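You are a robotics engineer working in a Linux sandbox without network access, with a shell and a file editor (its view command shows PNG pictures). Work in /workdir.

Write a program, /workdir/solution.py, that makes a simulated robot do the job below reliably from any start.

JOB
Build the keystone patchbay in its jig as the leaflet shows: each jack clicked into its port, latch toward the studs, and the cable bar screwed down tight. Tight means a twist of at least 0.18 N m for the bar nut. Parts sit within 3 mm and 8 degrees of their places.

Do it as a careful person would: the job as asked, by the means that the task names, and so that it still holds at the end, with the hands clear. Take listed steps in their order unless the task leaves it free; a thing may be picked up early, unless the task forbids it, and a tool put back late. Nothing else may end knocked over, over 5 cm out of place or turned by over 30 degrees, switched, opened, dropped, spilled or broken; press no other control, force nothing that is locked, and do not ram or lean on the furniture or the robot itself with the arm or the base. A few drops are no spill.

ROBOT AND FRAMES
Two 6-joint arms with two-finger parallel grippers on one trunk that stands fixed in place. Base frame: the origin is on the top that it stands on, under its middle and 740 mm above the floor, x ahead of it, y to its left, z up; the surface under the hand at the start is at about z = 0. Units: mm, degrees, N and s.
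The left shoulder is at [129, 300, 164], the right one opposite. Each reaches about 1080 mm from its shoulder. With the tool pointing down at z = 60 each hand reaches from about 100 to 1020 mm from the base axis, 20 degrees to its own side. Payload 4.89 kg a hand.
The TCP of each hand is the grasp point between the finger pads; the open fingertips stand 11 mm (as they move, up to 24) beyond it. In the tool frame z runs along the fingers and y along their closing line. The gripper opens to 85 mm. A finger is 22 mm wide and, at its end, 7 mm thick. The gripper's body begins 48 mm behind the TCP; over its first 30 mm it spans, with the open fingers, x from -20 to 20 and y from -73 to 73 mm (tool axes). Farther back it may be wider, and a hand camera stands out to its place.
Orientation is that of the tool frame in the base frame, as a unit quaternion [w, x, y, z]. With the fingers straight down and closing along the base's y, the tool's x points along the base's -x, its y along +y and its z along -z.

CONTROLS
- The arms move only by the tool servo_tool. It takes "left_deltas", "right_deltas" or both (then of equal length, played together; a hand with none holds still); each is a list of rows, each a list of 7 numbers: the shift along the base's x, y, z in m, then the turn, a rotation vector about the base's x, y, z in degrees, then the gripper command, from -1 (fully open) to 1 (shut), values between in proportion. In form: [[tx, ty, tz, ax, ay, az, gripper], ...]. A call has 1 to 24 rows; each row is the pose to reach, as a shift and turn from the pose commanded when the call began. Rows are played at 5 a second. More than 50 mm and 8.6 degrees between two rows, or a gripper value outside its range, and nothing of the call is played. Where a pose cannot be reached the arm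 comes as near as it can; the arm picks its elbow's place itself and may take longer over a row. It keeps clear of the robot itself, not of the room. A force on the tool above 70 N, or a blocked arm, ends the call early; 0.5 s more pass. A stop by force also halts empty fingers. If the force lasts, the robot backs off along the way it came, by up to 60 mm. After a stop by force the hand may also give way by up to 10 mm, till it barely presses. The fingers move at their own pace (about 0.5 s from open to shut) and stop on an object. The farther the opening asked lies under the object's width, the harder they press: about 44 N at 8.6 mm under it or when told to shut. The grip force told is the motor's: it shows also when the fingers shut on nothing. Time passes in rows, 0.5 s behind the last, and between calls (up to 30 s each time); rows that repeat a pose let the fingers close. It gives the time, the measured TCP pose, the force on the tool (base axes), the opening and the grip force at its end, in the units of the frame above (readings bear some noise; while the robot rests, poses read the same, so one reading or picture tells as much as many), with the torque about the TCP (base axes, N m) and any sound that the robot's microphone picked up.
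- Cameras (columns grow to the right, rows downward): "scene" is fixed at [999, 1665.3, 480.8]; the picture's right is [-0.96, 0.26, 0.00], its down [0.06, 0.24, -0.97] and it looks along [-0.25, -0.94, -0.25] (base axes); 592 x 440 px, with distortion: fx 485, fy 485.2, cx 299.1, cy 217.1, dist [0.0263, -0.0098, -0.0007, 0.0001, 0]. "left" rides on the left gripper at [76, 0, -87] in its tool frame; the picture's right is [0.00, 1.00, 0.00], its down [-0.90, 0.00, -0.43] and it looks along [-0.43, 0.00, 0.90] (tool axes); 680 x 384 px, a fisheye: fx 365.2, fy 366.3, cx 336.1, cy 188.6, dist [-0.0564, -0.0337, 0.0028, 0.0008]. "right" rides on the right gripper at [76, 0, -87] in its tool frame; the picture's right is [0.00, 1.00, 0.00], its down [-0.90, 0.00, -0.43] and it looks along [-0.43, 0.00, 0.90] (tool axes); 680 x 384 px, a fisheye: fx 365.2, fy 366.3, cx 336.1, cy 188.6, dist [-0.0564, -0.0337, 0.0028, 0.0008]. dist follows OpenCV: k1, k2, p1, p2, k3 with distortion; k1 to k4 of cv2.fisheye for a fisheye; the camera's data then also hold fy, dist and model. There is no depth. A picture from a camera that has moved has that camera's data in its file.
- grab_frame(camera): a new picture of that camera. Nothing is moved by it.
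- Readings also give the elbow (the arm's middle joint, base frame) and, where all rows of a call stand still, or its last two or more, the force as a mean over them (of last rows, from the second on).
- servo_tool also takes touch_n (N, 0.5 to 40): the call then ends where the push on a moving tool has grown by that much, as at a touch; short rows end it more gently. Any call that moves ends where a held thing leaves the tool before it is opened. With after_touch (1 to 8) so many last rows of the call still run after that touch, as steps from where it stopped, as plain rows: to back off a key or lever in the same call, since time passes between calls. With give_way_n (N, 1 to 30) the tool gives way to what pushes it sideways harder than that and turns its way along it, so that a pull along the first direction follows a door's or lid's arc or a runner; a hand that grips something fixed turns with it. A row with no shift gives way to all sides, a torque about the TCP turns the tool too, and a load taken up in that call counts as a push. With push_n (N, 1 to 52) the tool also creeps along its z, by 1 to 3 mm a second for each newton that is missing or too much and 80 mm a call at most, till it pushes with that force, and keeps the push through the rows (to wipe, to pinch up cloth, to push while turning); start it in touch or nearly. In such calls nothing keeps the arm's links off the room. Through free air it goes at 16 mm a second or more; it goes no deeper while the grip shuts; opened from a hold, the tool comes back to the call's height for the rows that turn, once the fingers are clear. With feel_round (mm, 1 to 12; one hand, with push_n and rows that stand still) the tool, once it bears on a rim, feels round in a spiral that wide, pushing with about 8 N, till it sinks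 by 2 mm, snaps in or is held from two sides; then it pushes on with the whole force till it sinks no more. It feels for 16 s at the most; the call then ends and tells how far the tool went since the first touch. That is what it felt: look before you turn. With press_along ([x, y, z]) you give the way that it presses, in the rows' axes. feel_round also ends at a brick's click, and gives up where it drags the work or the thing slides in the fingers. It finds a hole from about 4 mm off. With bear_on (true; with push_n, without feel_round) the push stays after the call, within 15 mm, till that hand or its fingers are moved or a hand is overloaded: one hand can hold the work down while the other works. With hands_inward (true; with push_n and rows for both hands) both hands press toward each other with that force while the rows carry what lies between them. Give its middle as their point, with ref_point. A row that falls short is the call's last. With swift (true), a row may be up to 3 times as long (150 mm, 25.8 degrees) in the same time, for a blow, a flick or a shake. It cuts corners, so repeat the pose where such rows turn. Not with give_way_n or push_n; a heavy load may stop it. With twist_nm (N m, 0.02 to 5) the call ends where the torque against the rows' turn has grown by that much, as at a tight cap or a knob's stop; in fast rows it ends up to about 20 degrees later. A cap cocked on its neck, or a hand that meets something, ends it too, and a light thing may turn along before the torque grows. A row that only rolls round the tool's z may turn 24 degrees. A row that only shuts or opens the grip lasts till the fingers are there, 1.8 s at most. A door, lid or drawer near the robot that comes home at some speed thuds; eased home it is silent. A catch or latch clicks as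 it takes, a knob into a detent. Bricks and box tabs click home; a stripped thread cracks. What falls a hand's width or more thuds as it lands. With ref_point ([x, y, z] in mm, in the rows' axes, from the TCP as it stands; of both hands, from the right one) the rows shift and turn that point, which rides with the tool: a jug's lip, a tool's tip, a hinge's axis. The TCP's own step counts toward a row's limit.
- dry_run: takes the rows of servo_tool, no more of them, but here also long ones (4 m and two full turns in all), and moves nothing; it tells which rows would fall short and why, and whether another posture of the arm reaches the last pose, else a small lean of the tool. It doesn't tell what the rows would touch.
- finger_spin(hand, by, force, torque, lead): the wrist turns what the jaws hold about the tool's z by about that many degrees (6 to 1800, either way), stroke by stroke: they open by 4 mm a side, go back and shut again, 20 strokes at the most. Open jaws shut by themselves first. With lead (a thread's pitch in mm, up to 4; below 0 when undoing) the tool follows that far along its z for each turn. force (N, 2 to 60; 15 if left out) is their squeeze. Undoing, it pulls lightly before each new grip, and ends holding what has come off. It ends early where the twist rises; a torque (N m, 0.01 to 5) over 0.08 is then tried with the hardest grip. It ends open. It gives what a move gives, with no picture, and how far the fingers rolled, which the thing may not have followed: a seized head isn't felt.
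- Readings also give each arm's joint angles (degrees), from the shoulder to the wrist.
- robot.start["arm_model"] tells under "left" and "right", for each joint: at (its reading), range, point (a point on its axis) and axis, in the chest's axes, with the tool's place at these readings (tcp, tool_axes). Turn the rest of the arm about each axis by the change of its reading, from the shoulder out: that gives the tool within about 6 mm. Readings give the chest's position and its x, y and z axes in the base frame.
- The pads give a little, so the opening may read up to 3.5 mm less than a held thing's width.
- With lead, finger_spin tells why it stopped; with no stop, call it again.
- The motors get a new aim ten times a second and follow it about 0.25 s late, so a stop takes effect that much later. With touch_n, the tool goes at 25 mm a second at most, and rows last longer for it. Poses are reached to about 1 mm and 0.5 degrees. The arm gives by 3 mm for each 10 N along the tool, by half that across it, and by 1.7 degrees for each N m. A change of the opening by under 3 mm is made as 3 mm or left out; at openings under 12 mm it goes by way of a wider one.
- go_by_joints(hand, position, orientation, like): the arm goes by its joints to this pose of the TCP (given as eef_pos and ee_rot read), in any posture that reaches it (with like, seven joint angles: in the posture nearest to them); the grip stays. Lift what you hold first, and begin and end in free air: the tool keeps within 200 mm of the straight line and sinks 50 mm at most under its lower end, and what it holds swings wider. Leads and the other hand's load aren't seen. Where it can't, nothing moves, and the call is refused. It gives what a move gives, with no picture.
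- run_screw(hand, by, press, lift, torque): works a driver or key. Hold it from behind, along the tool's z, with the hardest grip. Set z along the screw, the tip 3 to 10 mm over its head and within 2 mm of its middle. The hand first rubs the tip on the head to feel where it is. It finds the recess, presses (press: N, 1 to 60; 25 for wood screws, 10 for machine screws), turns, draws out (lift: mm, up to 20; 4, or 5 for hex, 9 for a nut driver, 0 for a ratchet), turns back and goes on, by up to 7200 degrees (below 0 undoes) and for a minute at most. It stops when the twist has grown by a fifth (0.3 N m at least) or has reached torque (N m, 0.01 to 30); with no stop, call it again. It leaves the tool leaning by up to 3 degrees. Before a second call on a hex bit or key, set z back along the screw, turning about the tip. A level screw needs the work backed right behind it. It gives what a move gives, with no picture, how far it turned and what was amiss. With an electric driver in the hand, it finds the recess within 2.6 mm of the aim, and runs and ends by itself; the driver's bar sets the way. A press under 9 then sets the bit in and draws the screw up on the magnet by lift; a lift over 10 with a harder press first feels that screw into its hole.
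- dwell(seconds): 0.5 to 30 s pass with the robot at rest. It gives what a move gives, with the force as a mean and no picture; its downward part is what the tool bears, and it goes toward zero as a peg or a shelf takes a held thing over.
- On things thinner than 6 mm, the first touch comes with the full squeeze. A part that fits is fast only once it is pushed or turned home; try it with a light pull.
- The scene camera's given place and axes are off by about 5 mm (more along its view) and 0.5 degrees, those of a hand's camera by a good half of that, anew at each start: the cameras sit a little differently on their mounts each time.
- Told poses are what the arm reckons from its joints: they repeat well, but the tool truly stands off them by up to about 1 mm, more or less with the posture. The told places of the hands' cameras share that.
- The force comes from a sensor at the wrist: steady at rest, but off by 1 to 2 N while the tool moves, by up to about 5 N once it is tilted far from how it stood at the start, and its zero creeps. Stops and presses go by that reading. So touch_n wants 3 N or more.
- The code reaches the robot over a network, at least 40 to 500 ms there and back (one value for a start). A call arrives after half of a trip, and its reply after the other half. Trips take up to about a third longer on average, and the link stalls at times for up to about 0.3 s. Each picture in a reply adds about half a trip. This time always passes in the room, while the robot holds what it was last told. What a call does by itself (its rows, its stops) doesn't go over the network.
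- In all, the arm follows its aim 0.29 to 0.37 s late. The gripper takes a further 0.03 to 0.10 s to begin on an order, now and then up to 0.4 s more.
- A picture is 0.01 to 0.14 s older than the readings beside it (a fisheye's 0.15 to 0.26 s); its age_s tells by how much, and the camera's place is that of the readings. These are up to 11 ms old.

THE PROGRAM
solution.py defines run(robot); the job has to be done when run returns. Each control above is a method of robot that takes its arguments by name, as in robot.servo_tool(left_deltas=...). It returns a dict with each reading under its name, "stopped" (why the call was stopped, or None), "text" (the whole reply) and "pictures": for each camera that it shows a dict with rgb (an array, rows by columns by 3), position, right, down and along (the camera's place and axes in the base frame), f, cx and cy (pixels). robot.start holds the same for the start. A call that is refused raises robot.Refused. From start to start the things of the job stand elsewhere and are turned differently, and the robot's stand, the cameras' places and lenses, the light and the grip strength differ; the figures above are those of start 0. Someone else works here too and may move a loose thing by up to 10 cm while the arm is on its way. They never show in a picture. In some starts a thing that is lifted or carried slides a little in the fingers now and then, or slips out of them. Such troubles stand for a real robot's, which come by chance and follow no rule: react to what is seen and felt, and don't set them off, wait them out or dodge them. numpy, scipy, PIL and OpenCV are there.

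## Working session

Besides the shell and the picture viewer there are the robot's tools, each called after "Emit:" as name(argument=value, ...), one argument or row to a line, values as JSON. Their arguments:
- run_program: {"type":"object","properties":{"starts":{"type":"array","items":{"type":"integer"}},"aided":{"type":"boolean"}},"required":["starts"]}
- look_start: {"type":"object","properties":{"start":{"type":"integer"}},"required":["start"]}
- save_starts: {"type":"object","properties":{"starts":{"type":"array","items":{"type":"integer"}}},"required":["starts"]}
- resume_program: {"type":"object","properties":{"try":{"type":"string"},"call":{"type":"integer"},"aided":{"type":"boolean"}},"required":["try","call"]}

Start 0 reads:
time_s: 0.0
left_eef_pos: [385.7, 452.4, 280.2]
left_ee_rot: [0.0, 0.001, 1.0, 0.0]
left_wrist_force: [0.0, 0.0, 0.0]
left_wrist_torque: [0.0, 0.0, 0.0]
left_finger_gap: 85.2
left_grip_force: 0.1
left_joint angles: [-29.9, -27.0, 0.0, 120.0, 93.0, 90.0, -29.9]
left_elbow: [-104.1, 318.1, 543.0]
right_eef_pos: [383.7, 59.0, 281.6]
right_ee_rot: [0.0, 0.0, 1.0, 0.001]
right_wrist_force: [0.0, 0.0, 0.0]
right_wrist_torque: [0.0, 0.0, 0.0]
right_finger_gap: 85.2
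right_grip_force: 0.2
right_joint angles: [42.5, 10.1, 0.0, 88.5, 98.7, 90.0, 42.6]
right_elbow: [109.9, -364.1, 582.1]
chest position: [0.0, -0.0, 164.0]
chest axes: [[1.0, 0.0, 0.0], [0.0, 1.0, 0.0], [0.0, 0.0, 1.0]]
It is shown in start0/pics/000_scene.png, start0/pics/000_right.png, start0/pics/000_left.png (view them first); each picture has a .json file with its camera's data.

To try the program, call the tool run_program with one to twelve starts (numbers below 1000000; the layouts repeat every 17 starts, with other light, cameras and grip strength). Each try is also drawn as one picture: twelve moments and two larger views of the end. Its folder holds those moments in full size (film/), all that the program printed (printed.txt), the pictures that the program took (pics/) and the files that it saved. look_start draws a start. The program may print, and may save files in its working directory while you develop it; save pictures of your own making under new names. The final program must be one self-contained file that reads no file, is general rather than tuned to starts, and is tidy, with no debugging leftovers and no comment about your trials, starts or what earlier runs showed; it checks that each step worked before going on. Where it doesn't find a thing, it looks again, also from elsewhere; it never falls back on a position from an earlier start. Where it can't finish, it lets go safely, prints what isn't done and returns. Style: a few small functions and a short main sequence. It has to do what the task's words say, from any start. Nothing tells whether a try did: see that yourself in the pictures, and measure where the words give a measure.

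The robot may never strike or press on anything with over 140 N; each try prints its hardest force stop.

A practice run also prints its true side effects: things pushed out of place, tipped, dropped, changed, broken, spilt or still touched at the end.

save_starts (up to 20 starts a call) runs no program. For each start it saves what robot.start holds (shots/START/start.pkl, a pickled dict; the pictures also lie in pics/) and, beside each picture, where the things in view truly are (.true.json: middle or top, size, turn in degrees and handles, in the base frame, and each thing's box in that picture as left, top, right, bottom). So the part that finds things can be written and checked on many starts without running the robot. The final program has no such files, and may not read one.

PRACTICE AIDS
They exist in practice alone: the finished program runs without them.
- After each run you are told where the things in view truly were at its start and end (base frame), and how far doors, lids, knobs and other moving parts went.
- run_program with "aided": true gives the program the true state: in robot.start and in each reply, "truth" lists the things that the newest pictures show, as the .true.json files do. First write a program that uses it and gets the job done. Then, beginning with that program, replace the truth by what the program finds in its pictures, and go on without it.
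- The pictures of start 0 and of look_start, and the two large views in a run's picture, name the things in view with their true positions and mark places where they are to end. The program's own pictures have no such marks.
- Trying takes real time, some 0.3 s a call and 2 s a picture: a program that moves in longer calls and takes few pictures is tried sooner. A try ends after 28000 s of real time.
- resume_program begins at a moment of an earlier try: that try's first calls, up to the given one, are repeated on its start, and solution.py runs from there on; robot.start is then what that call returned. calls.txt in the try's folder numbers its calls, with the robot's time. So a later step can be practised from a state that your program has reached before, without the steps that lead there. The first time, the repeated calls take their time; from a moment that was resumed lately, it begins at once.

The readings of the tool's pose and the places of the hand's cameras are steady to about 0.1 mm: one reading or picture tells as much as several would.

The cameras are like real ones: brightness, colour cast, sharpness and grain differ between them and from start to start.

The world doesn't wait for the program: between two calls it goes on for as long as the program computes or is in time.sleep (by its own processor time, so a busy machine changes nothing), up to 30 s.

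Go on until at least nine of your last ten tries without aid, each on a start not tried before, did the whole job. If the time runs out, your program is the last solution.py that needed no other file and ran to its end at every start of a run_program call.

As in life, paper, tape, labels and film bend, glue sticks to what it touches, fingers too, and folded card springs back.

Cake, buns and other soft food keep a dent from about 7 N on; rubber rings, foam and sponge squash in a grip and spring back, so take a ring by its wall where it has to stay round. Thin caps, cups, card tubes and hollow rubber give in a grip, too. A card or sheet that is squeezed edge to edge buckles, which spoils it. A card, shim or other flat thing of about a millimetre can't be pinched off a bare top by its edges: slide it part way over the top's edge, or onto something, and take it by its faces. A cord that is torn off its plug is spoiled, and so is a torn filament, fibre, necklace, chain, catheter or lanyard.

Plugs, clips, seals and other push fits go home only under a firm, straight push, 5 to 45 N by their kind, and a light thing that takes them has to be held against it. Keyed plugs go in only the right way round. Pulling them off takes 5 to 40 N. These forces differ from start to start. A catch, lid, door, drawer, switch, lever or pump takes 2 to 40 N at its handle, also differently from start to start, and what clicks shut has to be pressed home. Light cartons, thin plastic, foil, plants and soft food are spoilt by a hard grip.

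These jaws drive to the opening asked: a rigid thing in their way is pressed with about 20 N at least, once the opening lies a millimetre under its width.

```bash
cd /workdir; ls -laR . | head -50; cat start0/pics/*.json; nproc; free -g; python3 -c "import cv2, scipy, numpy; print(cv2.__version__, scipy.__version__, numpy.__version__)"
```

```text
.:
total 16
drwxr-xr-x  4 agent agent 4096 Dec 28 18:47 .
drwxr-xr-x 22 root  root  4096 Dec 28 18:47 ..
drwxr-xr-x  2 agent agent 4096 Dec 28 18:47 pics
drwxr-xr-x  3 agent agent 4096 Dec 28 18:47 start0

./pics:
total 8
drwxr-xr-x 2 agent agent 4096 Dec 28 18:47 .
drwxr-xr-x 4 agent agent 4096 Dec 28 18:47 ..

./start0:
total 12
drwxr-xr-x 3 agent agent 4096 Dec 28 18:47 .
drwxr-xr-x 4 agent agent 4096 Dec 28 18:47 ..
drwxr-xr-x 2 agent agent 4096 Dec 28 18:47 pics

./start0/pics:
total 1180
drwxr-xr-x 2 agent agent   4096 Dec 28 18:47 .
drwxr-xr-x 3 agent agent   4096 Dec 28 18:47 ..
-rw-r--r-- 1 agent agent    267 Jan  1  1970 000_left.json
-rw-r--r-- 1 agent agent 398193 Jan  1  1970 000_left.png
-rw-r--r-- 1 agent agent    268 Jan  1  1970 000_right.json
-rw-r--r-- 1 agent agent 378536 Jan  1  1970 000_right.png
-rw-r--r-- 1 agent agent    275 Jan  1  1970 000_scene.json
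-rw-r--r-- 1 agent agent 402348 Jan  1  1970 000_scene.png
{"position": [308.8, 452.7, 367.3], "right": [0.0013, 1.0, 0.0007], "down": [0.9025, -0.0015, 0.4306], "along": [0.4306, -0.0, -0.9025], "f": 365.2, "cx": 336.1, "cy": 188.6, "fy": 366.3, "dist": [-0.0564, -0.0337, 0.0028, 0.0008], "model": "fisheye", "age_s": 0.226}{"position": [307.4, 59.0, 368.5], "right": [0.0006, 1.0, 0.0013], "down": [0.9028, -0.0011, 0.4299], "along": [0.4299, 0.0009, -0.9028], "f": 365.2, "cx": 336.1, "cy": 188.6, "fy": 366.3, "dist": [-0.0564, -0.0337, 0.0028, 0.0008], "model": "fisheye", "age_s": 0.221}{"position": [999.0, 1665.3, 480.8], "right": [-0.9649, 0.2626, 0.0], "down": [0.0647, 0.2376, -0.9692], "along": [-0.2545, -0.9352, -0.2462], "f": 485.0, "cx": 299.1, "cy": 217.1, "fy": 485.2, "dist": [0.0263, -0.0098, -0.0007, 0.0001, 0], "model": "radial", "age_s": 0.038}2
               total        used        free      shared  buff/cache   available
Mem:               3           0           3           0           0           3
Swap:              0           0           0
4.12.0 1.16.1 2.3.5
```

View /workdir/start0/pics/000_scene.png

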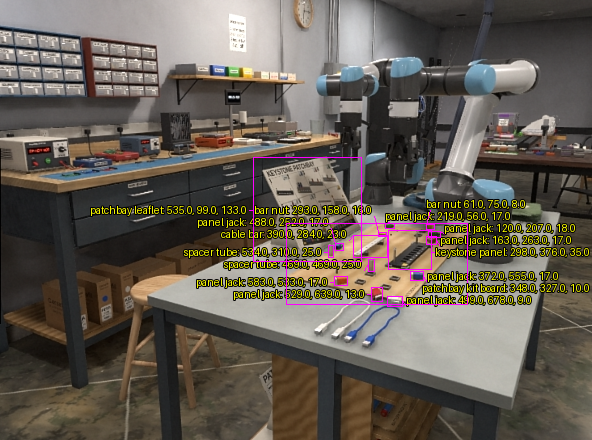

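View /workdir/start0/pics/000_right.png

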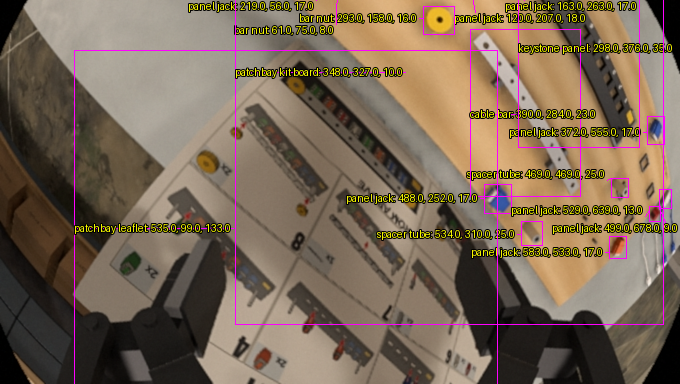

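View /workdir/start0/pics/000_left.png

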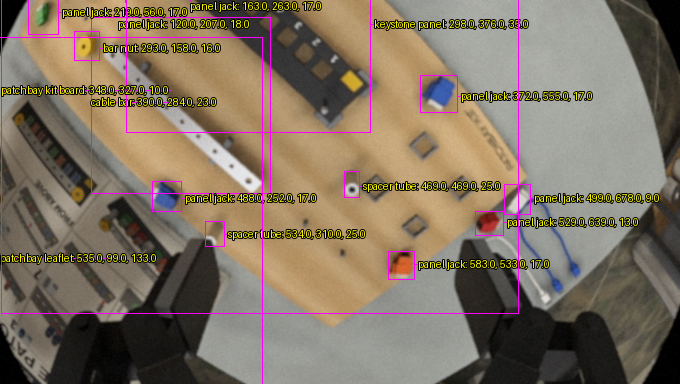

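Emit:
save_starts(
  starts=[0,1,2,3,4,5,6,7,8,9,10,11,12,13,14,15,16],
)

```text
shots/0: start.pkl, pics/000_scene.true.json, pics/000_right.true.json, pics/000_left.true.json
shots/1: start.pkl, pics/000_scene.true.json, pics/000_right.true.json, pics/000_left.true.json
shots/2: start.pkl, pics/000_scene.true.json, pics/000_right.true.json, pics/000_left.true.json
shots/3: start.pkl, pics/000_scene.true.json, pics/000_right.true.json, pics/000_left.true.json
shots/4: start.pkl, pics/000_scene.true.json, pics/000_right.true.json, pics/000_left.true.json
shots/5: start.pkl, pics/000_scene.true.json, pics/000_right.true.json, pics/000_left.true.json
shots/6: start.pkl, pics/000_scene.true.json, pics/000_right.true.json, pics/000_left.true.json
shots/7: start.pkl, pics/000_scene.true.json, pics/000_right.true.json, pics/000_left.true.json
shots/8: start.pkl, pics/000_scene.true.json, pics/000_right.true.json, pics/000_left.true.json
start 9: the simulator could not run this start; take another
shots/10: start.pkl, pics/000_scene.true.json, pics/000_right.true.json, pics/000_left.true.json
shots/11: start.pkl, pics/000_scene.true.json, pics/000_right.true.json, pics/000_left.true.json
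shots/12: start.pkl, pics/000_scene.true.json, pics/000_right.true.json, pics/000_left.true.json
shots/13: start.pkl, pics/000_scene.true.json, pics/000_right.true.json, pics/000_left.true.json
shots/14: start.pkl, pics/000_scene.true.json, pics/000_right.true.json, pics/000_left.true.json
shots/15: start.pkl, pics/000_scene.true.json, pics/000_right.true.json, pics/000_left.true.json
shots/16: start.pkl, pics/000_scene.true.json, pics/000_right.true.json, pics/000_left.true.json
```

```bash
cd /workdir; ls shots/0 shots/0/pics; cat shots/0/pics/000_scene.true.json; echo; cat shots/0/pics/000_left.true.json; python3 -c "
import pickle
s=pickle.load(open('shots/0/start.pkl','rb'))
for k,v in s.items():
    if k=='pictures':
        for c,p in v.items(): print(c,{a:(b if a!='rgb' else b.shape) for a,b in p.items()})
    else: print(k,':',v)
"
```

```text
shots/0:
pics
start.pkl

shots/0/pics:
000_left.json
000_left.png
000_left.true.json
000_right.json
000_right.png
000_right.true.json
000_scene.json
000_scene.png
000_scene.true.json
{"time_s": 0.0, "things": [{"name": "spacer tube", "centre": [469.0, 469.0, 25.0], "size": [14.0, 14.0, 34.0], "yaw": -79.0, "tilt": 0, "foot_top_z": [8.0, 42.0], "box": [368, 259, 374, 271]}, {"name": "spacer tube", "centre": [534.0, 310.0, 25.0], "size": [14.0, 14.0, 34.0], "yaw": -91.0, "tilt": 0, "foot_top_z": [8.0, 42.0], "box": [328, 245, 333, 257]}, {"name": "cable bar", "centre": [390.0, 284.0, 23.0], "size": [240.0, 18.0, 5.0], "yaw": -135.0, "tilt": 0, "foot_top_z": [20.0, 25.0], "box": [353, 235, 387, 257]}, {"name": "panel jack", "centre": [372.0, 555.0, 17.0], "size": [17.0, 25.0, 32.0], "yaw": -169.0, "tilt": 90, "foot_top_z": [8.0, 25.0], "box": [410, 271, 423, 280]}, {"name": "panel jack", "centre": [488.0, 252.0, 17.0], "size":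 [17.0, 25.0, 32.0], "yaw": 98.0, "tilt": 90, "foot_top_z": [8.0, 25.0], "box": [335, 243, 343, 250]}, {"name": "panel jack", "centre": [583.0, 533.0, 17.0], "size": [17.0, 25.0, 32.0], "yaw": -146.0, "tilt": 90, "foot_top_z": [8.0, 25.0], "box": [334, 276, 347, 285]}, {"name": "panel jack", "centre": [219.0, 56.0, 17.0], "size": [17.0, 25.0, 32.0], "yaw": 55.0, "tilt": 90, "foot_top_z": [8.0, 25.0], "box": [385, 223, 394, 228]}, {"name": "panel jack", "centre": [499.0, 678.0, 9.0], "size": [17.0, 25.0, 32.0], "yaw": 4.0, "tilt": 90, "foot_top_z": [0.0, 17.0], "box": [387, 296, 402, 306]}, {"name": "panel jack", "centre": [529.0, 639.0, 13.0], "size": [17.0, 25.0, 32.0], "yaw": 45.0, "tilt": 109, "foot_top_z": [-3.0, 29.0], "box": [371, 287, 382, 301]}, {"name": "panel jack", "centre": [163.0, 263.0, 17.0], "size": [17.0, 25.0, 32.0], "yaw": -110.0, "tilt": 90, "foot_top_z": [8.0, 25.0], "box": [426, 236, 436, 244]}, {"name": "panel jack", "centre": [120.0, 207.0, 18.0], "size": [17.0, 25.0, 32.0], "yaw": -83.0, "tilt": 90, "foot_top_z": [8.0, 27.0], "box": [428, 231, 440, 237]}, {"name": "bar nut", "centre": [293.0, 158.0, 16.0], "size": [26.0, 26.0, 15.0], "yaw": -115.0, "tilt": 0, "foot_top_z": [8.0, 23.0], "box": [378, 232, 386, 236]}, {"name": "bar nut", "centre": [61.0, 75.0, 8.0], "size": [26.0, 26.0, 15.0], "yaw": -117.0, "tilt": 0, "foot_top_z": [0.0, 15.0], "box": [426, 224, 434, 229]}, {"name": "patchbay leaflet", "centre": [535.0, 99.0, 133.0], "size": [420.0, 193.0, 265.0], "yaw": -136.0, "tilt": 0, "foot_top_z": [0.0, 265.0], "box": [253, 157, 361, 261]}, {"name": "keystone panel", "centre": [298.0, 376.0, 35.0], "size": [254.0, 54.0, 54.0], "yaw": -135.0, "tilt": 0, "foot_top_z": [8.0, 62.0], "box": [388, 230, 431, 269]}, {"name": "patchbay kit board", "centre":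 [348.0, 327.0, 10.0], "size": [680.0, 340.0, 20.0], "yaw": -135.0, "tilt": 0, "foot_top_z": [0.0, 20.0], "box": [286, 223, 467, 304]}]}
{"time_s": 0.0, "things": [{"name": "spacer tube", "centre": [469.0, 469.0, 25.0], "size": [14.0, 14.0, 34.0], "yaw": -79.0, "tilt": 0, "foot_top_z": [8.0, 42.0], "box": [344, 171, 359, 197]}, {"name": "spacer tube", "centre": [534.0, 310.0, 25.0], "size": [14.0, 14.0, 34.0], "yaw": -91.0, "tilt": 0, "foot_top_z": [8.0, 42.0], "box": [205, 221, 224, 246]}, {"name": "cable bar", "centre": [390.0, 284.0, 23.0], "size": [240.0, 18.0, 5.0], "yaw": -135.0, "tilt": 0, "foot_top_z": [20.0, 25.0], "box": [91, 17, 270, 193]}, {"name": "panel jack", "centre": [372.0, 555.0, 17.0], "size": [17.0, 25.0, 32.0], "yaw": -169.0, "tilt": 90, "foot_top_z": [8.0, 25.0], "box": [420, 75, 457, 112]}, {"name": "panel jack", "centre": [488.0, 252.0, 17.0], "size": [17.0, 25.0, 32.0], "yaw": 98.0, "tilt": 90, "foot_top_z": [8.0, 25.0], "box": [152, 181, 181, 211]}, {"name": "panel jack", "centre": [583.0, 533.0, 17.0], "size": [17.0, 25.0, 32.0], "yaw": -146.0, "tilt": 90, "foot_top_z": [8.0, 25.0], "box": [388, 251, 414, 279]}, {"name": "panel jack", "centre": [219.0, 56.0, 17.0], "size": [17.0, 25.0, 32.0], "yaw": 55.0, "tilt": 90, "foot_top_z": [8.0, 25.0], "box": [28, -6, 58, 34]}, {"name": "panel jack", "centre": [499.0, 678.0, 9.0], "size": [17.0, 25.0, 32.0], "yaw": 4.0, "tilt": 90, "foot_top_z": [0.0, 17.0], "box": [504, 184, 530, 214]}, {"name": "panel jack", "centre": [529.0, 639.0, 13.0], "size": [17.0, 25.0, 32.0], "yaw": 45.0, "tilt": 109, "foot_top_z": [-3.0, 29.0], "box": [475, 211, 503, 235]}, {"name": "panel jack", "centre": [163.0, 263.0, 17.0], "size": [17.0, 25.0, 32.0], "yaw": -110.0, "tilt": 90, "foot_top_z": [8.0, 25.0], "box": [139, -97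, 186, -57]}, {"name": "panel jack", "centre": [120.0, 207.0, 18.0], "size": [17.0, 25.0, 32.0], "yaw": -83.0, "tilt": 90, "foot_top_z": [8.0, 27.0], "box": [118, -87, 136, -73]}, {"name": "bar nut", "centre": [293.0, 158.0, 16.0], "size": [26.0, 26.0, 15.0], "yaw": -115.0, "tilt": 0, "foot_top_z": [8.0, 23.0], "box": [74, 31, 99, 60]}, {"name": "bar nut", "centre": [61.0, 75.0, 8.0], "size": [26.0, 26.0, 15.0], "yaw": -117.0, "tilt": 0, "foot_top_z": [0.0, 15.0]}, {"name": "patchbay leaflet", "centre": [535.0, 99.0, 133.0], "size": [420.0, 193.0, 265.0], "yaw": -136.0, "tilt": 0, "foot_top_z": [0.0, 265.0], "box": [-22, 37, 262, 485]}, {"name": "keystone panel", "centre": [298.0, 376.0, 35.0], "size": [254.0, 54.0, 54.0], "yaw": -135.0, "tilt": 0, "foot_top_z": [8.0, 62.0], "box": [126, -83, 370, 132]}, {"name": "patchbay kit board", "centre": [348.0, 327.0, 10.0], "size": [680.0, 340.0, 20.0], "yaw": -135.0, "tilt": 0, "foot_top_z": [0.0, 20.0], "box": [1, -138, 518, 313]}]}stopped : None
text : time_s: 0.0
left_eef_pos: [385.7, 452.4, 280.2]
left_ee_rot: [0.0, 0.001, 1.0, 0.0]
left_wrist_force: [0.0, 0.0, 0.0]
left_wrist_torque: [0.0, 0.0, 0.0]
left_finger_gap: 85.2
left_grip_force: 0.1
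left_joint angles: [-29.9, -27.0, 0.0, 120.0, 93.0, 90.0, -29.9]
left_elbow: [-104.1, 318.1, 543.0]
right_eef_pos: [383.7, 59.0, 281.6]
right_ee_rot: [0.0, 0.0, 1.0, 0.001]
right_wrist_force: [0.0, 0.0, 0.0]
right_wrist_torque: [0.0, 0.0, 0.0]
right_finger_gap: 85.2
right_grip_force: 0.2
right_joint angles: [42.5, 10.1, 0.0, 88.5, 98.7, 90.0, 42.6]
right_elbow: [109.9, -364.1, 582.1]
chest position: [0.0, -0.0, 164.0]
chest axes: [[1.0, 0.0, 0.0], [0.0, 1.0, 0.0], [0.0, 0.0, 1.0]]
time_s : 0.0
left_eef_pos : [385.7, 452.4, 280.2]
left_ee_rot : [0.0, 0.001, 1.0, 0.0]
left_wrist_force : [0.0, 0.0, 0.0]
left_wrist_torque : [0.0, 0.0, 0.0]
left_finger_gap : 85.2
left_grip_force : 0.1
left_joint angles : [-29.9, -27.0, 0.0, 120.0, 93.0, 90.0, -29.9]
left_elbow : [-104.1, 318.1, 543.0]
right_eef_pos : [383.7, 59.0, 281.6]
right_ee_rot : [0.0, 0.0, 1.0, 0.001]
right_wrist_force : [0.0, 0.0, 0.0]
right_wrist_torque : [0.0, 0.0, 0.0]
right_finger_gap : 85.2
right_grip_force : 0.2
right_joint angles : [42.5, 10.1, 0.0, 88.5, 98.7, 90.0, 42.6]
right_elbow : [109.9, -364.1, 582.1]
chest position : [0.0, -0.0, 164.0]
chest axes : [[1.0, 0.0, 0.0], [0.0, 1.0, 0.0], [0.0, 0.0, 1.0]]
scene {'position': array([ 999. , 1665.3,  480.8]), 'right': array([-0.9649,  0.2626,  0.    ]), 'down': array([ 0.0647,  0.2376, -0.9692]), 'along': array([-0.2545, -0.9352, -0.2462]), 'f': 485.0, 'cx': 299.1, 'cy': 217.1, 'fy': 485.2, 'dist': array([ 0.0263, -0.0098, -0.0007,  0.0001,  0.    ]), 'model': 'radial', 'age_s': 0.038, 'rgb': (440, 592, 3)}
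right {'position': array([307.4,  59. , 368.5]), 'right': array([6.0e-04, 1.0e+00, 1.3e-03]), 'down': array([ 0.9028, -0.0011,  0.4299]), 'along': array([ 4.299e-01,  9.000e-04, -9.028e-01]), 'f': 365.2, 'cx': 336.1, 'cy': 188.6, 'fy': 366.3, 'dist': array([-0.0564, -0.0337,  0.0028,  0.0008]), 'model': 'fisheye', 'age_s': 0.221, 'rgb': (384, 680, 3)}
left {'position': array([308.8, 452.7, 367.3]), 'right': array([1.3e-03, 1.0e+00, 7.0e-04]), 'down': array([ 0.9025, -0.0015,  0.4306]), 'along': array([ 0.4306, -0.    , -0.9025]), 'f': 365.2, 'cx': 336.1, 'cy': 188.6, 'fy': 366.3, 'dist': array([-0.0564, -0.0337,  0.0028,  0.0008]), 'model': 'fisheye', 'age_s': 0.226, 'rgb': (384, 680, 3)}
arm_model : {'left': {'at': [-29.86, -27.05, 0.0, 120.01, 93.0, 90.0, -29.93], 'range': [[-170.0, 170.0], [-95.0, 112.0], [0.0, 0.0], [2.0, 164.0], [-66.0, 273.0], [-170.0, 170.0], [-175.0, 175.0]], 'point': [[60.0, 420.0, 0.0], [128.7, 300.3, 0.0], [128.7, 300.3, 0.0], [-104.1, 317.7, 378.6], [235.4, 512.6, 358.3], [298.6, 402.5, 358.3], [385.4, 452.3, 258.4]], 'axis': [[0.0, 0.0, -1.0], [-0.4979, 0.8672, 0.0], [0.0, 0.0, 0.0], [-0.4979, 0.8672, 0.0], [0.4979, -0.8672, 0.0], [0.8672, 0.4979, 0.0007], [-0.0006, -0.0004, 1.0]], 'slides': [False, False, False, False, False, False, False], 'tcp': [385.5, 452.4, 116.3], 'tool_axes': [[-1.0, 0.0012, -0.0006], [0.0012, 1.0, 0.0004], [0.0006, 0.0004, -1.0]]}, 'right': {'at': [42.54, 10.13, 0.0, 88.5, 98.68, 89.97, 42.55], 'range': [[-170.0, 170.0], [-95.0, 112.0], [0.0, 0.0], [2.0, 164.0], [-66.0, 273.0], [-170.0, 170.0], [-175.0, 175.0]], 'point': [[60.0, -420.0, 0.0], [-33.3, -318.3, 0.0], [-33.3, -318.3, 0.0], [110.4, -364.3, 418.4], [395.9, -102.3, 359.6], [310.1, -8.7, 359.6], [383.8, 59.0, 259.6]], 'axis': [[0.0, 0.0, 1.0], [-0.6761, 0.7368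, 0.0], [0.0, 0.0, 0.0], [-0.6761, 0.7368, 0.0], [0.6761, -0.7368, 0.0], [-0.7368, -0.6761, -0.0007], [0.0001, 0.0009, -1.0]], 'slides': [False, False, False, False, False, False, False], 'tcp': [383.8, 59.2, 117.6], 'tool_axes': [[-1.0, 0.0002, -0.0001], [0.0002, 1.0, 0.0009], [0.0001, 0.0009, -1.0]]}}
```

```bash
cd /workdir; python3 -c "
import pickle,json,numpy as np
for s in range(17):
    if s==9: continue
    st=pickle.load(open(f'shots/{s}/start.pkl','rb'))
    T={}
    for c in ['scene','left','right']:
        for t in json.load(open(f'shots/{s}/pics/000_{c}.true.json'))['things']:
            T[(t['name'],tuple(t['centre']))]=t
    print('== start',s, st['left_eef_pos'],st['right_eef_pos'], st['pictures']['scene']['position'])
    b=[t for t in T.values() if 'board' in t['name']][0]
    a=np.radians(b['yaw']); R=np.array([[np.cos(a),np.sin(a)],[-np.sin(a),np.cos(a)]])
    for k,t in sorted(T.items()):
        l=R@(np.array(t['centre'][:2])-b['centre'][:2])
        print('  ',t['name'][:18].ljust(18),t['centre'],'loc',l.round(0),'yaw',t['yaw'],'rel',(t['yaw']-b['yaw']+180)%360-180,'tilt',t['tilt'], t['size'] if 'jack' not in t['name'] else '')
" > layouts.txt; head -150 layouts.txt
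```

```text
== start 0 [385.7, 452.4, 280.2] [383.7, 59.0, 281.6] [ 999.  1665.3  480.8]
   bar nut            [61.0, 75.0, 8.0] loc [381. -25.] yaw -117.0 rel 18.0 tilt 0 [26.0, 26.0, 15.0]
   bar nut            [293.0, 158.0, 16.0] loc [158.  81.] yaw -115.0 rel 20.0 tilt 0 [26.0, 26.0, 15.0]
   cable bar          [390.0, 284.0, 23.0] loc [ 1. 60.] yaw -135.0 rel 0.0 tilt 0 [240.0, 18.0, 5.0]
   keystone panel     [298.0, 376.0, 35.0] loc [  1. -70.] yaw -135.0 rel 0.0 tilt 0 [254.0, 54.0, 54.0]
   panel jack         [120.0, 207.0, 18.0] loc [246. -76.] yaw -83.0 rel 52.0 tilt 90 
   panel jack         [163.0, 263.0, 17.0] loc [176. -86.] yaw -110.0 rel 25.0 tilt 90 
   panel jack         [219.0, 56.0, 17.0] loc [283. 100.] yaw 55.0 rel -170.0 tilt 90 
   panel jack         [372.0, 555.0, 17.0] loc [-178. -144.] yaw -169.0 rel -34.0 tilt 90 
   panel jack         [488.0, 252.0, 17.0] loc [-46. 152.] yaw 98.0 rel -127.0 tilt 90 
   panel jack         [499.0, 678.0, 9.0] loc [-355. -141.] yaw 4.0 rel 139.0 tilt 90 
   panel jack         [529.0, 639.0, 13.0] loc [-349.  -93.] yaw 45.0 rel -180.0 tilt 109 
   panel jack         [583.0, 533.0, 17.0] loc [-312.   21.] yaw -146.0 rel -11.0 tilt 90 
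   patchbay kit board [348.0, 327.0, 10.0] loc [0. 0.] yaw -135.0 rel 0.0 tilt 0 [680.0, 340.0, 20.0]
   patchbay leaflet   [535.0, 99.0, 133.0] loc [ 29. 293.] yaw -136.0 rel -1.0 tilt 0 [420.0, 193.0, 265.0]
   spacer tube        [469.0, 469.0, 25.0] loc [-186.  -15.] yaw -79.0 rel 56.0 tilt 0 [14.0, 14.0, 34.0]
   spacer tube        [534.0, 310.0, 25.0] loc [-120.  144.] yaw -91.0 rel 44.0 tilt 0 [14.0, 14.0, 34.0]
== start 1 [421.4, 496.3, 320.0] [474.4, 22.7, 289.7] [1101.6 1978.   750.4]
   bar nut            [223.0, 210.0, 16.0] loc [171.  -6.] yaw 148.0 rel -77.0 tilt 0 [26.0, 26.0, 15.0]
   bar nut            [366.0, 148.0, 16.0] loc [114. 139.] yaw 156.0 rel -69.0 tilt 0 [26.0, 26.0, 15.0]
   cable bar          [390.0, 284.0, 23.0] loc [ 1. 60.] yaw -135.0 rel 0.0 tilt 0 [240.0, 18.0, 5.0]
   keystone panel     [298.0, 376.0, 35.0] loc [  1. -70.] yaw -135.0 rel 0.0 tilt 0 [254.0, 54.0, 54.0]
   panel jack         [37.0, 90.0, 9.0] loc [387. -52.] yaw 56.0 rel -169.0 tilt 90 
   panel jack         [103.0, 272.0, 17.0] loc [ 212. -134.] yaw -12.0 rel 123.0 tilt 90 
   panel jack         [170.0, 102.0, 17.0] loc [285.  33.] yaw -10.0 rel 125.0 tilt 90 
   panel jack         [226.0, 45.0, 17.0] loc [286. 113.] yaw -169.0 rel -34.0 tilt 90 
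   panel jack         [397.0, 522.0, 17.0] loc [-173. -103.] yaw 61.0 rel -164.0 tilt 90 
   panel jack         [456.0, 505.0, 17.0] loc [-202.  -49.] yaw 54.0 rel -171.0 tilt 90 
   panel jack         [485.0, 465.0, 17.0] loc [-194.   -1.] yaw 92.0 rel -133.0 tilt 90 
   panel jack         [619.0, 479.0, 17.0] loc [-299.   84.] yaw 107.0 rel -118.0 tilt 90 
   patchbay kit board [348.0, 327.0, 10.0] loc [0. 0.] yaw -135.0 rel 0.0 tilt 0 [680.0, 340.0, 20.0]
   patchbay leaflet   [539.0, 112.0, 133.0] loc [ 17. 287.] yaw -135.0 rel 0.0 tilt 0 [420.0, 193.0, 265.0]
   spacer tube        [544.0, 359.0, 25.0] loc [-161.  116.] yaw -26.0 rel 109.0 tilt 0 [14.0, 14.0, 34.0]
   spacer tube        [630.0, 632.0, 17.0] loc [-415.  -16.] yaw -116.0 rel 19.0 tilt 0 [14.0, 14.0, 34.0]
== start 2 [145.6, 790.1, 324.7] [468.9, 74.5, 264.4] [-724.1 -224.4  505.1]
   bar nut            [235.0, 402.0, 16.0] loc [  27. -133.] yaw 130.0 rel -95.0 tilt 0 [26.0, 26.0, 15.0]
   bar nut            [432.0, 418.0, 16.0] loc [-124.   -5.] yaw 132.0 rel -93.0 tilt 0 [26.0, 26.0, 15.0]
   cable bar          [390.0, 284.0, 23.0] loc [ 1. 60.] yaw -135.0 rel 0.0 tilt 0 [240.0, 18.0, 5.0]
   keystone panel     [298.0, 376.0, 35.0] loc [  1. -70.] yaw -135.0 rel 0.0 tilt 0 [254.0, 54.0, 54.0]
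   panel jack         [87.0, 95.0, 13.0] loc [349. -21.] yaw -135.0 rel 0.0 tilt 108 
   panel jack         [173.0, 228.0, 17.0] loc [194. -54.] yaw -108.0 rel 27.0 tilt 90 
   panel jack         [246.0, 82.0, 17.0] loc [245. 101.] yaw -21.0 rel 114.0 tilt 90 
   panel jack         [461.0, 468.0, 17.0] loc [-180.  -20.] yaw 69.0 rel -156.0 tilt 90 
   panel jack         [465.0, 225.0, 17.0] loc [-11. 155.] yaw 156.0 rel -69.0 tilt 90 
   panel jack         [471.0, 533.0, 17.0] loc [-233.  -59.] yaw -152.0 rel -17.0 tilt 90 
   panel jack         [524.0, 627.0, 17.0] loc [-337.  -88.] yaw 49.0 rel -176.0 tilt 90 
   panel jack         [544.0, 351.0, 17.0] loc [-156.  122.] yaw -107.0 rel 28.0 tilt 90 
   patchbay kit board [348.0, 327.0, 10.0] loc [0. 0.] yaw -135.0 rel 0.0 tilt 0 [680.0, 340.0, 20.0]
   patchbay leaflet   [550.0, 113.0, 133.0] loc [  8. 294.] yaw -136.0 rel -1.0 tilt 0 [420.0, 193.0, 265.0]
   spacer tube        [522.0, 520.0, 25.0] loc [-260.  -13.] yaw 176.0 rel -49.0 tilt 0 [14.0, 14.0, 34.0]
   spacer tube        [530.0, 471.0, 25.0] loc [-231.   27.] yaw 16.0 rel 151.0 tilt 0 [14.0, 14.0, 34.0]
== start 3 [513.6, 572.7, 268.8] [474.3, 17.8, 326.5] [ 686.5 1640.3  461.7]Traceback (most recent call last):
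  File "<string>", line 11, in <module>
    b=[t for t in T.values() if 'board' in t['name']][0]
      ~~~~~~~~~~~~~~~~~~~~~~~~~~~~~~~~~~~~~~~~~~~~~~~^^^
IndexError: list index out of range
```

```bash
cd /workdir; mkdir -p v; python3 -c "
from PIL import Image
ims=[Image.open(f'shots/{s}/pics/000_scene.png') for s in [0,1,2,3,4,5,6,7,8]]
W=Image.new('RGB',(592*3,440*3))
for i,m in enumerate(ims): W.paste(m,((i%3)*592,(i//3)*440))
W.save('v/a.png')
"
```

```text
(no output)
```

View /workdir/v/a.png

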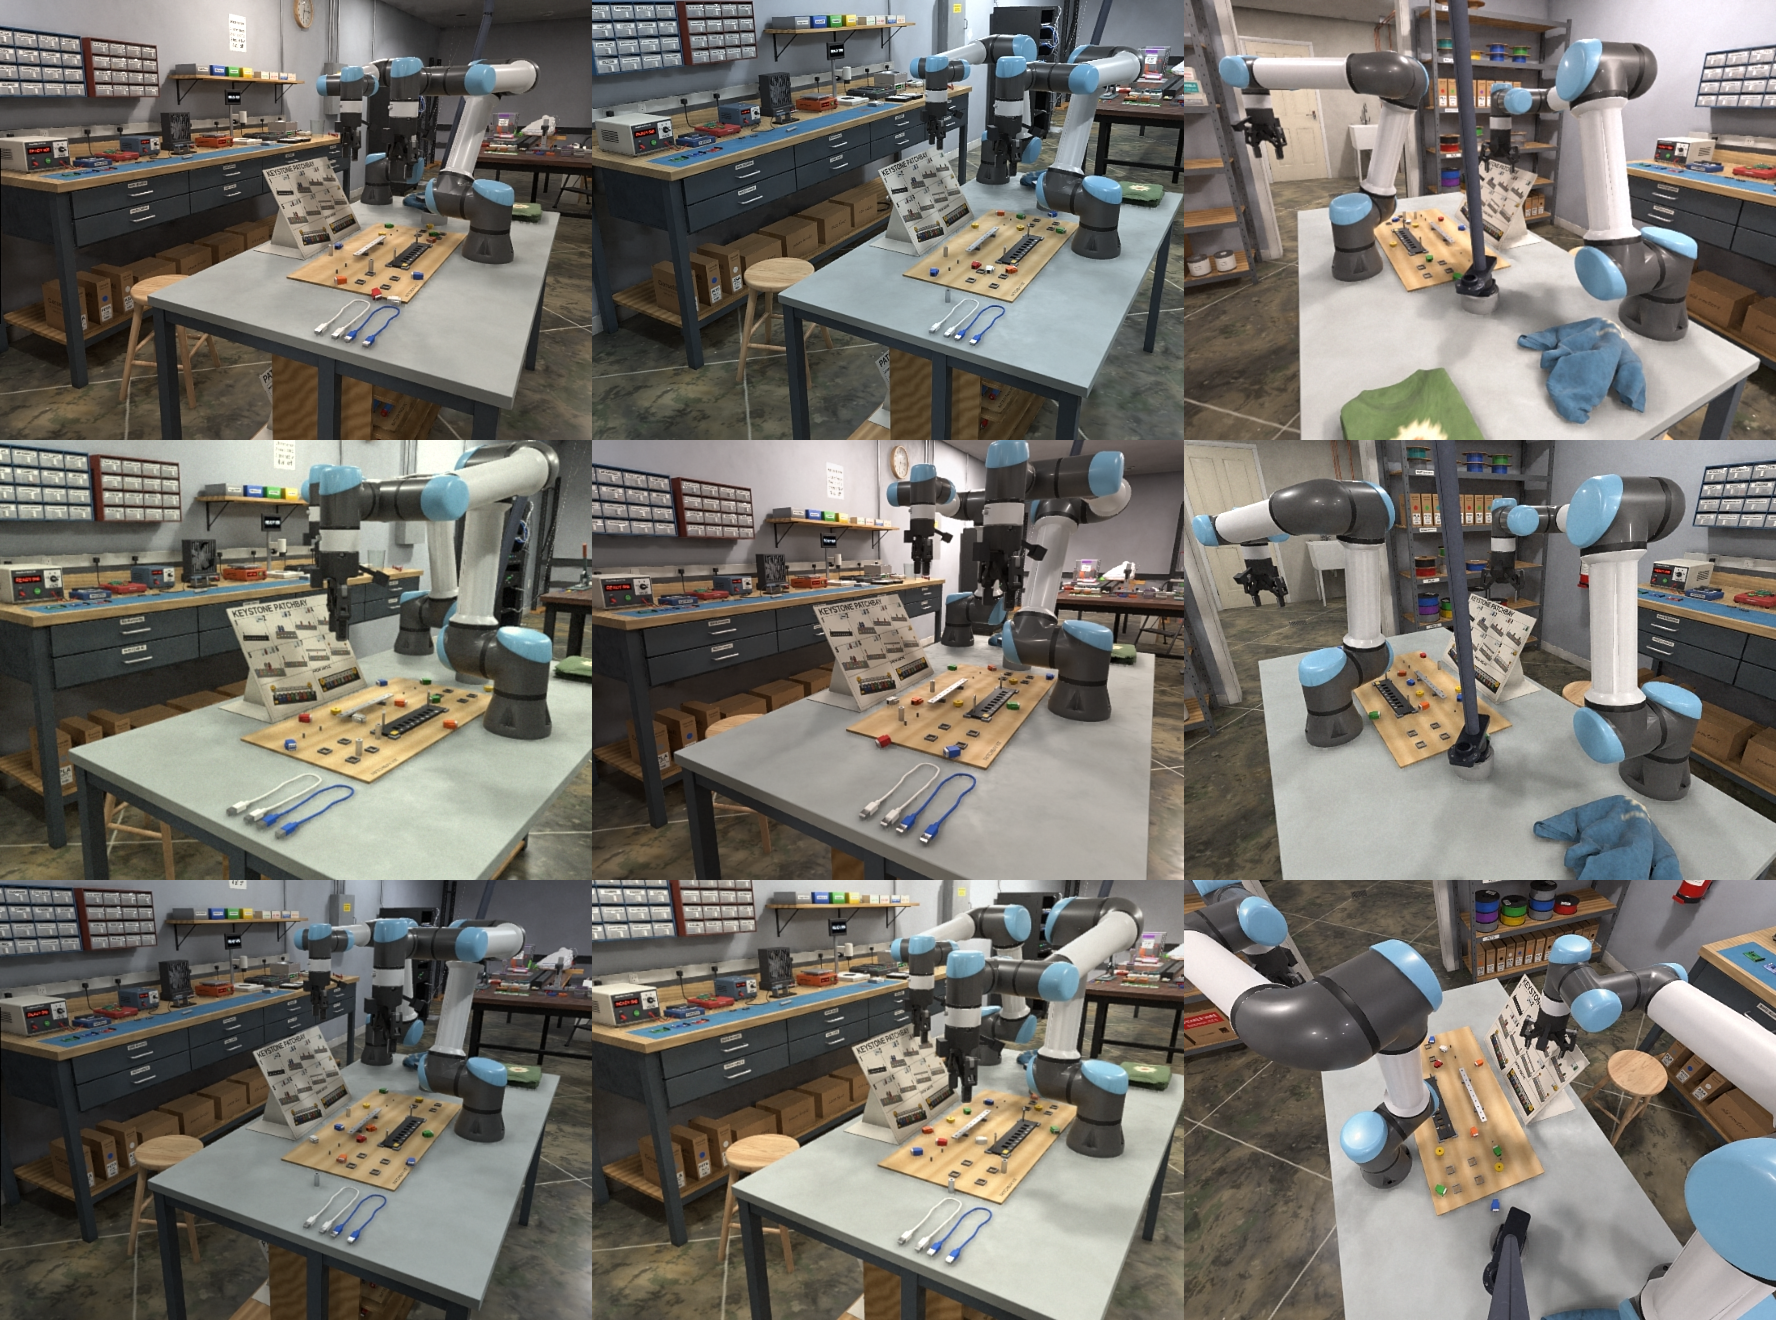

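```bash
cd /workdir; cat > lay.py <<'E'
import pickle,json,numpy as np,sys
for s in map(int,sys.argv[1:]):
    st=pickle.load(open(f'shots/{s}/start.pkl','rb'))
    T={}
    for c in ['scene','left','right']:
        for t in json.load(open(f'shots/{s}/pics/000_{c}.true.json'))['things']:
            T[(t['name'],tuple(t['centre']))]=t
    print('== start',s, st['left_eef_pos'],st['right_eef_pos'], st['pictures']['scene']['position'], st['arm_model']['left']['point'][0], st['arm_model']['right']['point'][0], st['left_ee_rot'])
    b=[t for t in T.values() if 'keystone panel' in t['name']][0]
    a=np.radians(b['yaw']); R=np.array([[np.cos(a),np.sin(a)],[-np.sin(a),np.cos(a)]])
    for k,t in sorted(T.items()):
        l=R@(np.array(t['centre'][:2])-b['centre'][:2])
        print('  ',t['name'][-7:].ljust(7),[int(x) for x in t['centre']],'loc',l.round(0).astype(int),'yaw',int(t['yaw']),'tilt',t['tilt'],end=';')
    print()
E
python3 lay.py 3 4 5 6 7 8 10 11 12 13 14 15 16 | sed 's/  */ /g'
```

```text
== start 3 [513.6, 572.7, 268.8] [474.3, 17.8, 326.5] [ 686.5 1640.3 461.7] [60.0, 420.0, 0.0] [60.0, -420.0, 0.0] [-0.001, -0.001, 1.0, -0.001]Traceback (most recent call last):
  File "/workdir/lay.py", line 9, in <module>
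    b=[t for t in T.values() if 'keystone panel' in t['name']][0]
      ~~~~~~~~~~~~~~~~~~~~~~~~~~~~~~~~~~~~~~~~~~~~~~~~~~~~~~~~^^^
IndexError: list index out of range
```

```bash
cd /workdir; cat shots/3/pics/000_scene.true.json | head -c 3000; echo; for s in 0 1 2 3 4 5 6 7 8 10 11 12 13 14 15 16; do python3 -c "
import json
print($s, sorted(set(t['name'] for c in ['scene','left','right'] for t in json.load(open(f'shots/$s/pics/000_{c}.true.json'))['things'])))"; done
```

```text
{"time_s": 0.0, "things": [{"name": "spacer tube", "centre": [465.0, 566.0, 25.0], "size": [14.0, 14.0, 34.0], "yaw": 30.0, "tilt": 0, "foot_top_z": [8.0, 42.0], "box": [355, 299, 363, 316]}, {"name": "spacer tube", "centre": [404.0, 479.0, 25.0], "size": [14.0, 14.0, 34.0], "yaw": -138.0, "tilt": 0, "foot_top_z": [8.0, 42.0], "box": [375, 283, 381, 300]}, {"name": "cable bar", "centre": [390.0, 284.0, 23.0], "size": [240.0, 18.0, 5.0], "yaw": -135.0, "tilt": 0, "foot_top_z": [20.0, 25.0], "box": [336, 253, 394, 279]}, {"name": "panel jack", "centre": [603.0, 521.0, 17.0], "size": [17.0, 25.0, 32.0], "yaw": -36.0, "tilt": 90, "foot_top_z": [8.0, 25.0], "box": [284, 299, 297, 311]}, {"name": "panel jack", "centre": [298.0, 59.0, 17.0], "size": [17.0, 25.0, 32.0], "yaw": -128.0, "tilt": 90, "foot_top_z": [8.0, 25.0], "box": [376, 239, 388, 246]}, {"name": "panel jack", "centre": [222.0, 427.0, 17.0], "size": [17.0, 25.0, 32.0], "yaw": 61.0, "tilt": 90, "foot_top_z": [8.0, 25.0], "box": [443, 280, 458, 290]}, {"name": "panel jack", "centre": [165.0, 56.0, 17.0], "size": [17.0, 25.0, 32.0], "yaw": -143.0, "tilt": 90, "foot_top_z": [8.0, 25.0], "box": [420, 238, 432, 246]}, {"name": "panel jack", "centre": [427.0, 369.0, 17.0], "size": [17.0, 25.0, 32.0], "yaw": -4.0, "tilt": 90, "foot_top_z": [8.0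, 25.0], "box": [352, 273, 367, 284]}, {"name": "panel jack", "centre": [553.0, 358.0, 17.0], "size": [17.0, 25.0, 32.0], "yaw": 32.0, "tilt": 90, "foot_top_z": [8.0, 25.0], "box": [298, 273, 312, 283]}, {"name": "panel jack", "centre": [294.0, 259.0, 17.0], "size": [17.0, 25.0, 32.0], "yaw": 19.0, "tilt": 90, "foot_top_z": [8.0, 25.0], "box": [394, 259, 407, 268]}, {"name": "panel jack", "centre": [198.0, 232.0, 17.0], "size": [17.0, 25.0, 32.0], "yaw": -128.0, "tilt": 90, "foot_top_z": [8.0, 25.0], "box": [429, 255, 441, 264]}, {"name": "bar nut", "centre": [472.0, 310.0, 16.0], "size": [26.0, 26.0, 15.0], "yaw": 44.0, "tilt": 0, "foot_top_z": [8.0, 23.0], "box": [330, 268, 341, 276]}, {"name": "bar nut", "centre": [0.0, 121.0, 8.0], "size": [26.0, 26.0, 15.0], "yaw": -140.0, "tilt": 0, "foot_top_z": [0.0, 15.0], "box": [484, 246, 493, 252]}, {"name": "patchbay leaflet", "centre": [552.0, 130.0, 133.0], "size": [420.0, 193.0, 265.0], "yaw": -134.0, "tilt": 0, "foot_top_z": [0.0, 265.0], "box": [218, 154, 368, 285]}, {"name": "white network lead", "centre": [616.0, 700.0, 3.0], "corners": [[555.0, 663.0, 2.0], [579.0, 637.0, 2.0], [692.0, 748.0, 6.0], [663.0, 776.0, 6.0]], "top_z": 6.0, "box": [249, 334, 322, 371]}, {"name": "blue network lead", "centre": [567.0, 749.0, 3.0], "corners": [[503.0, 712.0, 2.0], [526.0, 689.0, 2.0], [643.0, 796.0, 6.0], [615.0, 824.0, 6.0]], "top_z": 6.0, "box": [279, 344, 355, 384]}]}
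0 ['bar nut', 'cable bar', 'keystone panel', 'panel jack', 'patchbay kit board', 'patchbay leaflet', 'spacer tube']
1 ['bar nut', 'cable bar', 'keystone panel', 'panel jack', 'patchbay kit board', 'patchbay leaflet', 'spacer tube']
2 ['bar nut', 'cable bar', 'keystone panel', 'panel jack', 'patchbay kit board', 'patchbay leaflet', 'spacer tube']
3 ['bar nut', 'blue network lead', 'cable bar', 'panel jack', 'patchbay leaflet', 'spacer tube', 'white network lead']
4 ['bar nut', 'cable bar', 'keystone panel', 'panel jack', 'patchbay kit board', 'patchbay leaflet', 'spacer tube']
5 ['bar nut', 'blue network lead', 'blue network plug', 'cable bar', 'panel jack', 'patchbay leaflet', 'spacer tube']
6 ['bar nut', 'cable bar', 'keystone panel', 'panel jack', 'patchbay leaflet', 'spacer tube', 'white network lead']
7 ['bar nut', 'blue network lead', 'cable bar', 'panel jack', 'patchbay leaflet', 'spacer tube', 'white network lead']
8 ['bar nut', 'cable bar', 'keystone panel', 'panel jack', 'patchbay kit board', 'patchbay leaflet', 'spacer tube']
10 ['bar nut', 'blue network lead', 'cable bar', 'keystone panel', 'panel jack', 'patchbay leaflet', 'spacer tube', 'white network lead']
11 ['bar nut', 'cable bar', 'panel jack', 'patchbay kit board', 'patchbay leaflet', 'spacer tube']
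12 ['bar nut', 'cable bar', 'panel jack', 'patchbay kit board', 'patchbay leaflet', 'spacer tube', 'white network lead']
13 ['bar nut', 'cable bar', 'panel jack', 'patchbay kit board', 'patchbay leaflet', 'spacer tube', 'white network lead']
14 ['bar nut', 'blue network lead', 'cable bar', 'panel jack', 'patchbay leaflet', 'spacer tube', 'white network lead']
15 ['bar nut', 'blue network lead', 'cable bar', 'panel jack', 'patchbay kit board', 'patchbay leaflet', 'spacer tube']
16 ['bar nut', 'cable bar', 'keystone panel', 'panel jack', 'patchbay kit board', 'patchbay leaflet', 'spacer tube']
```

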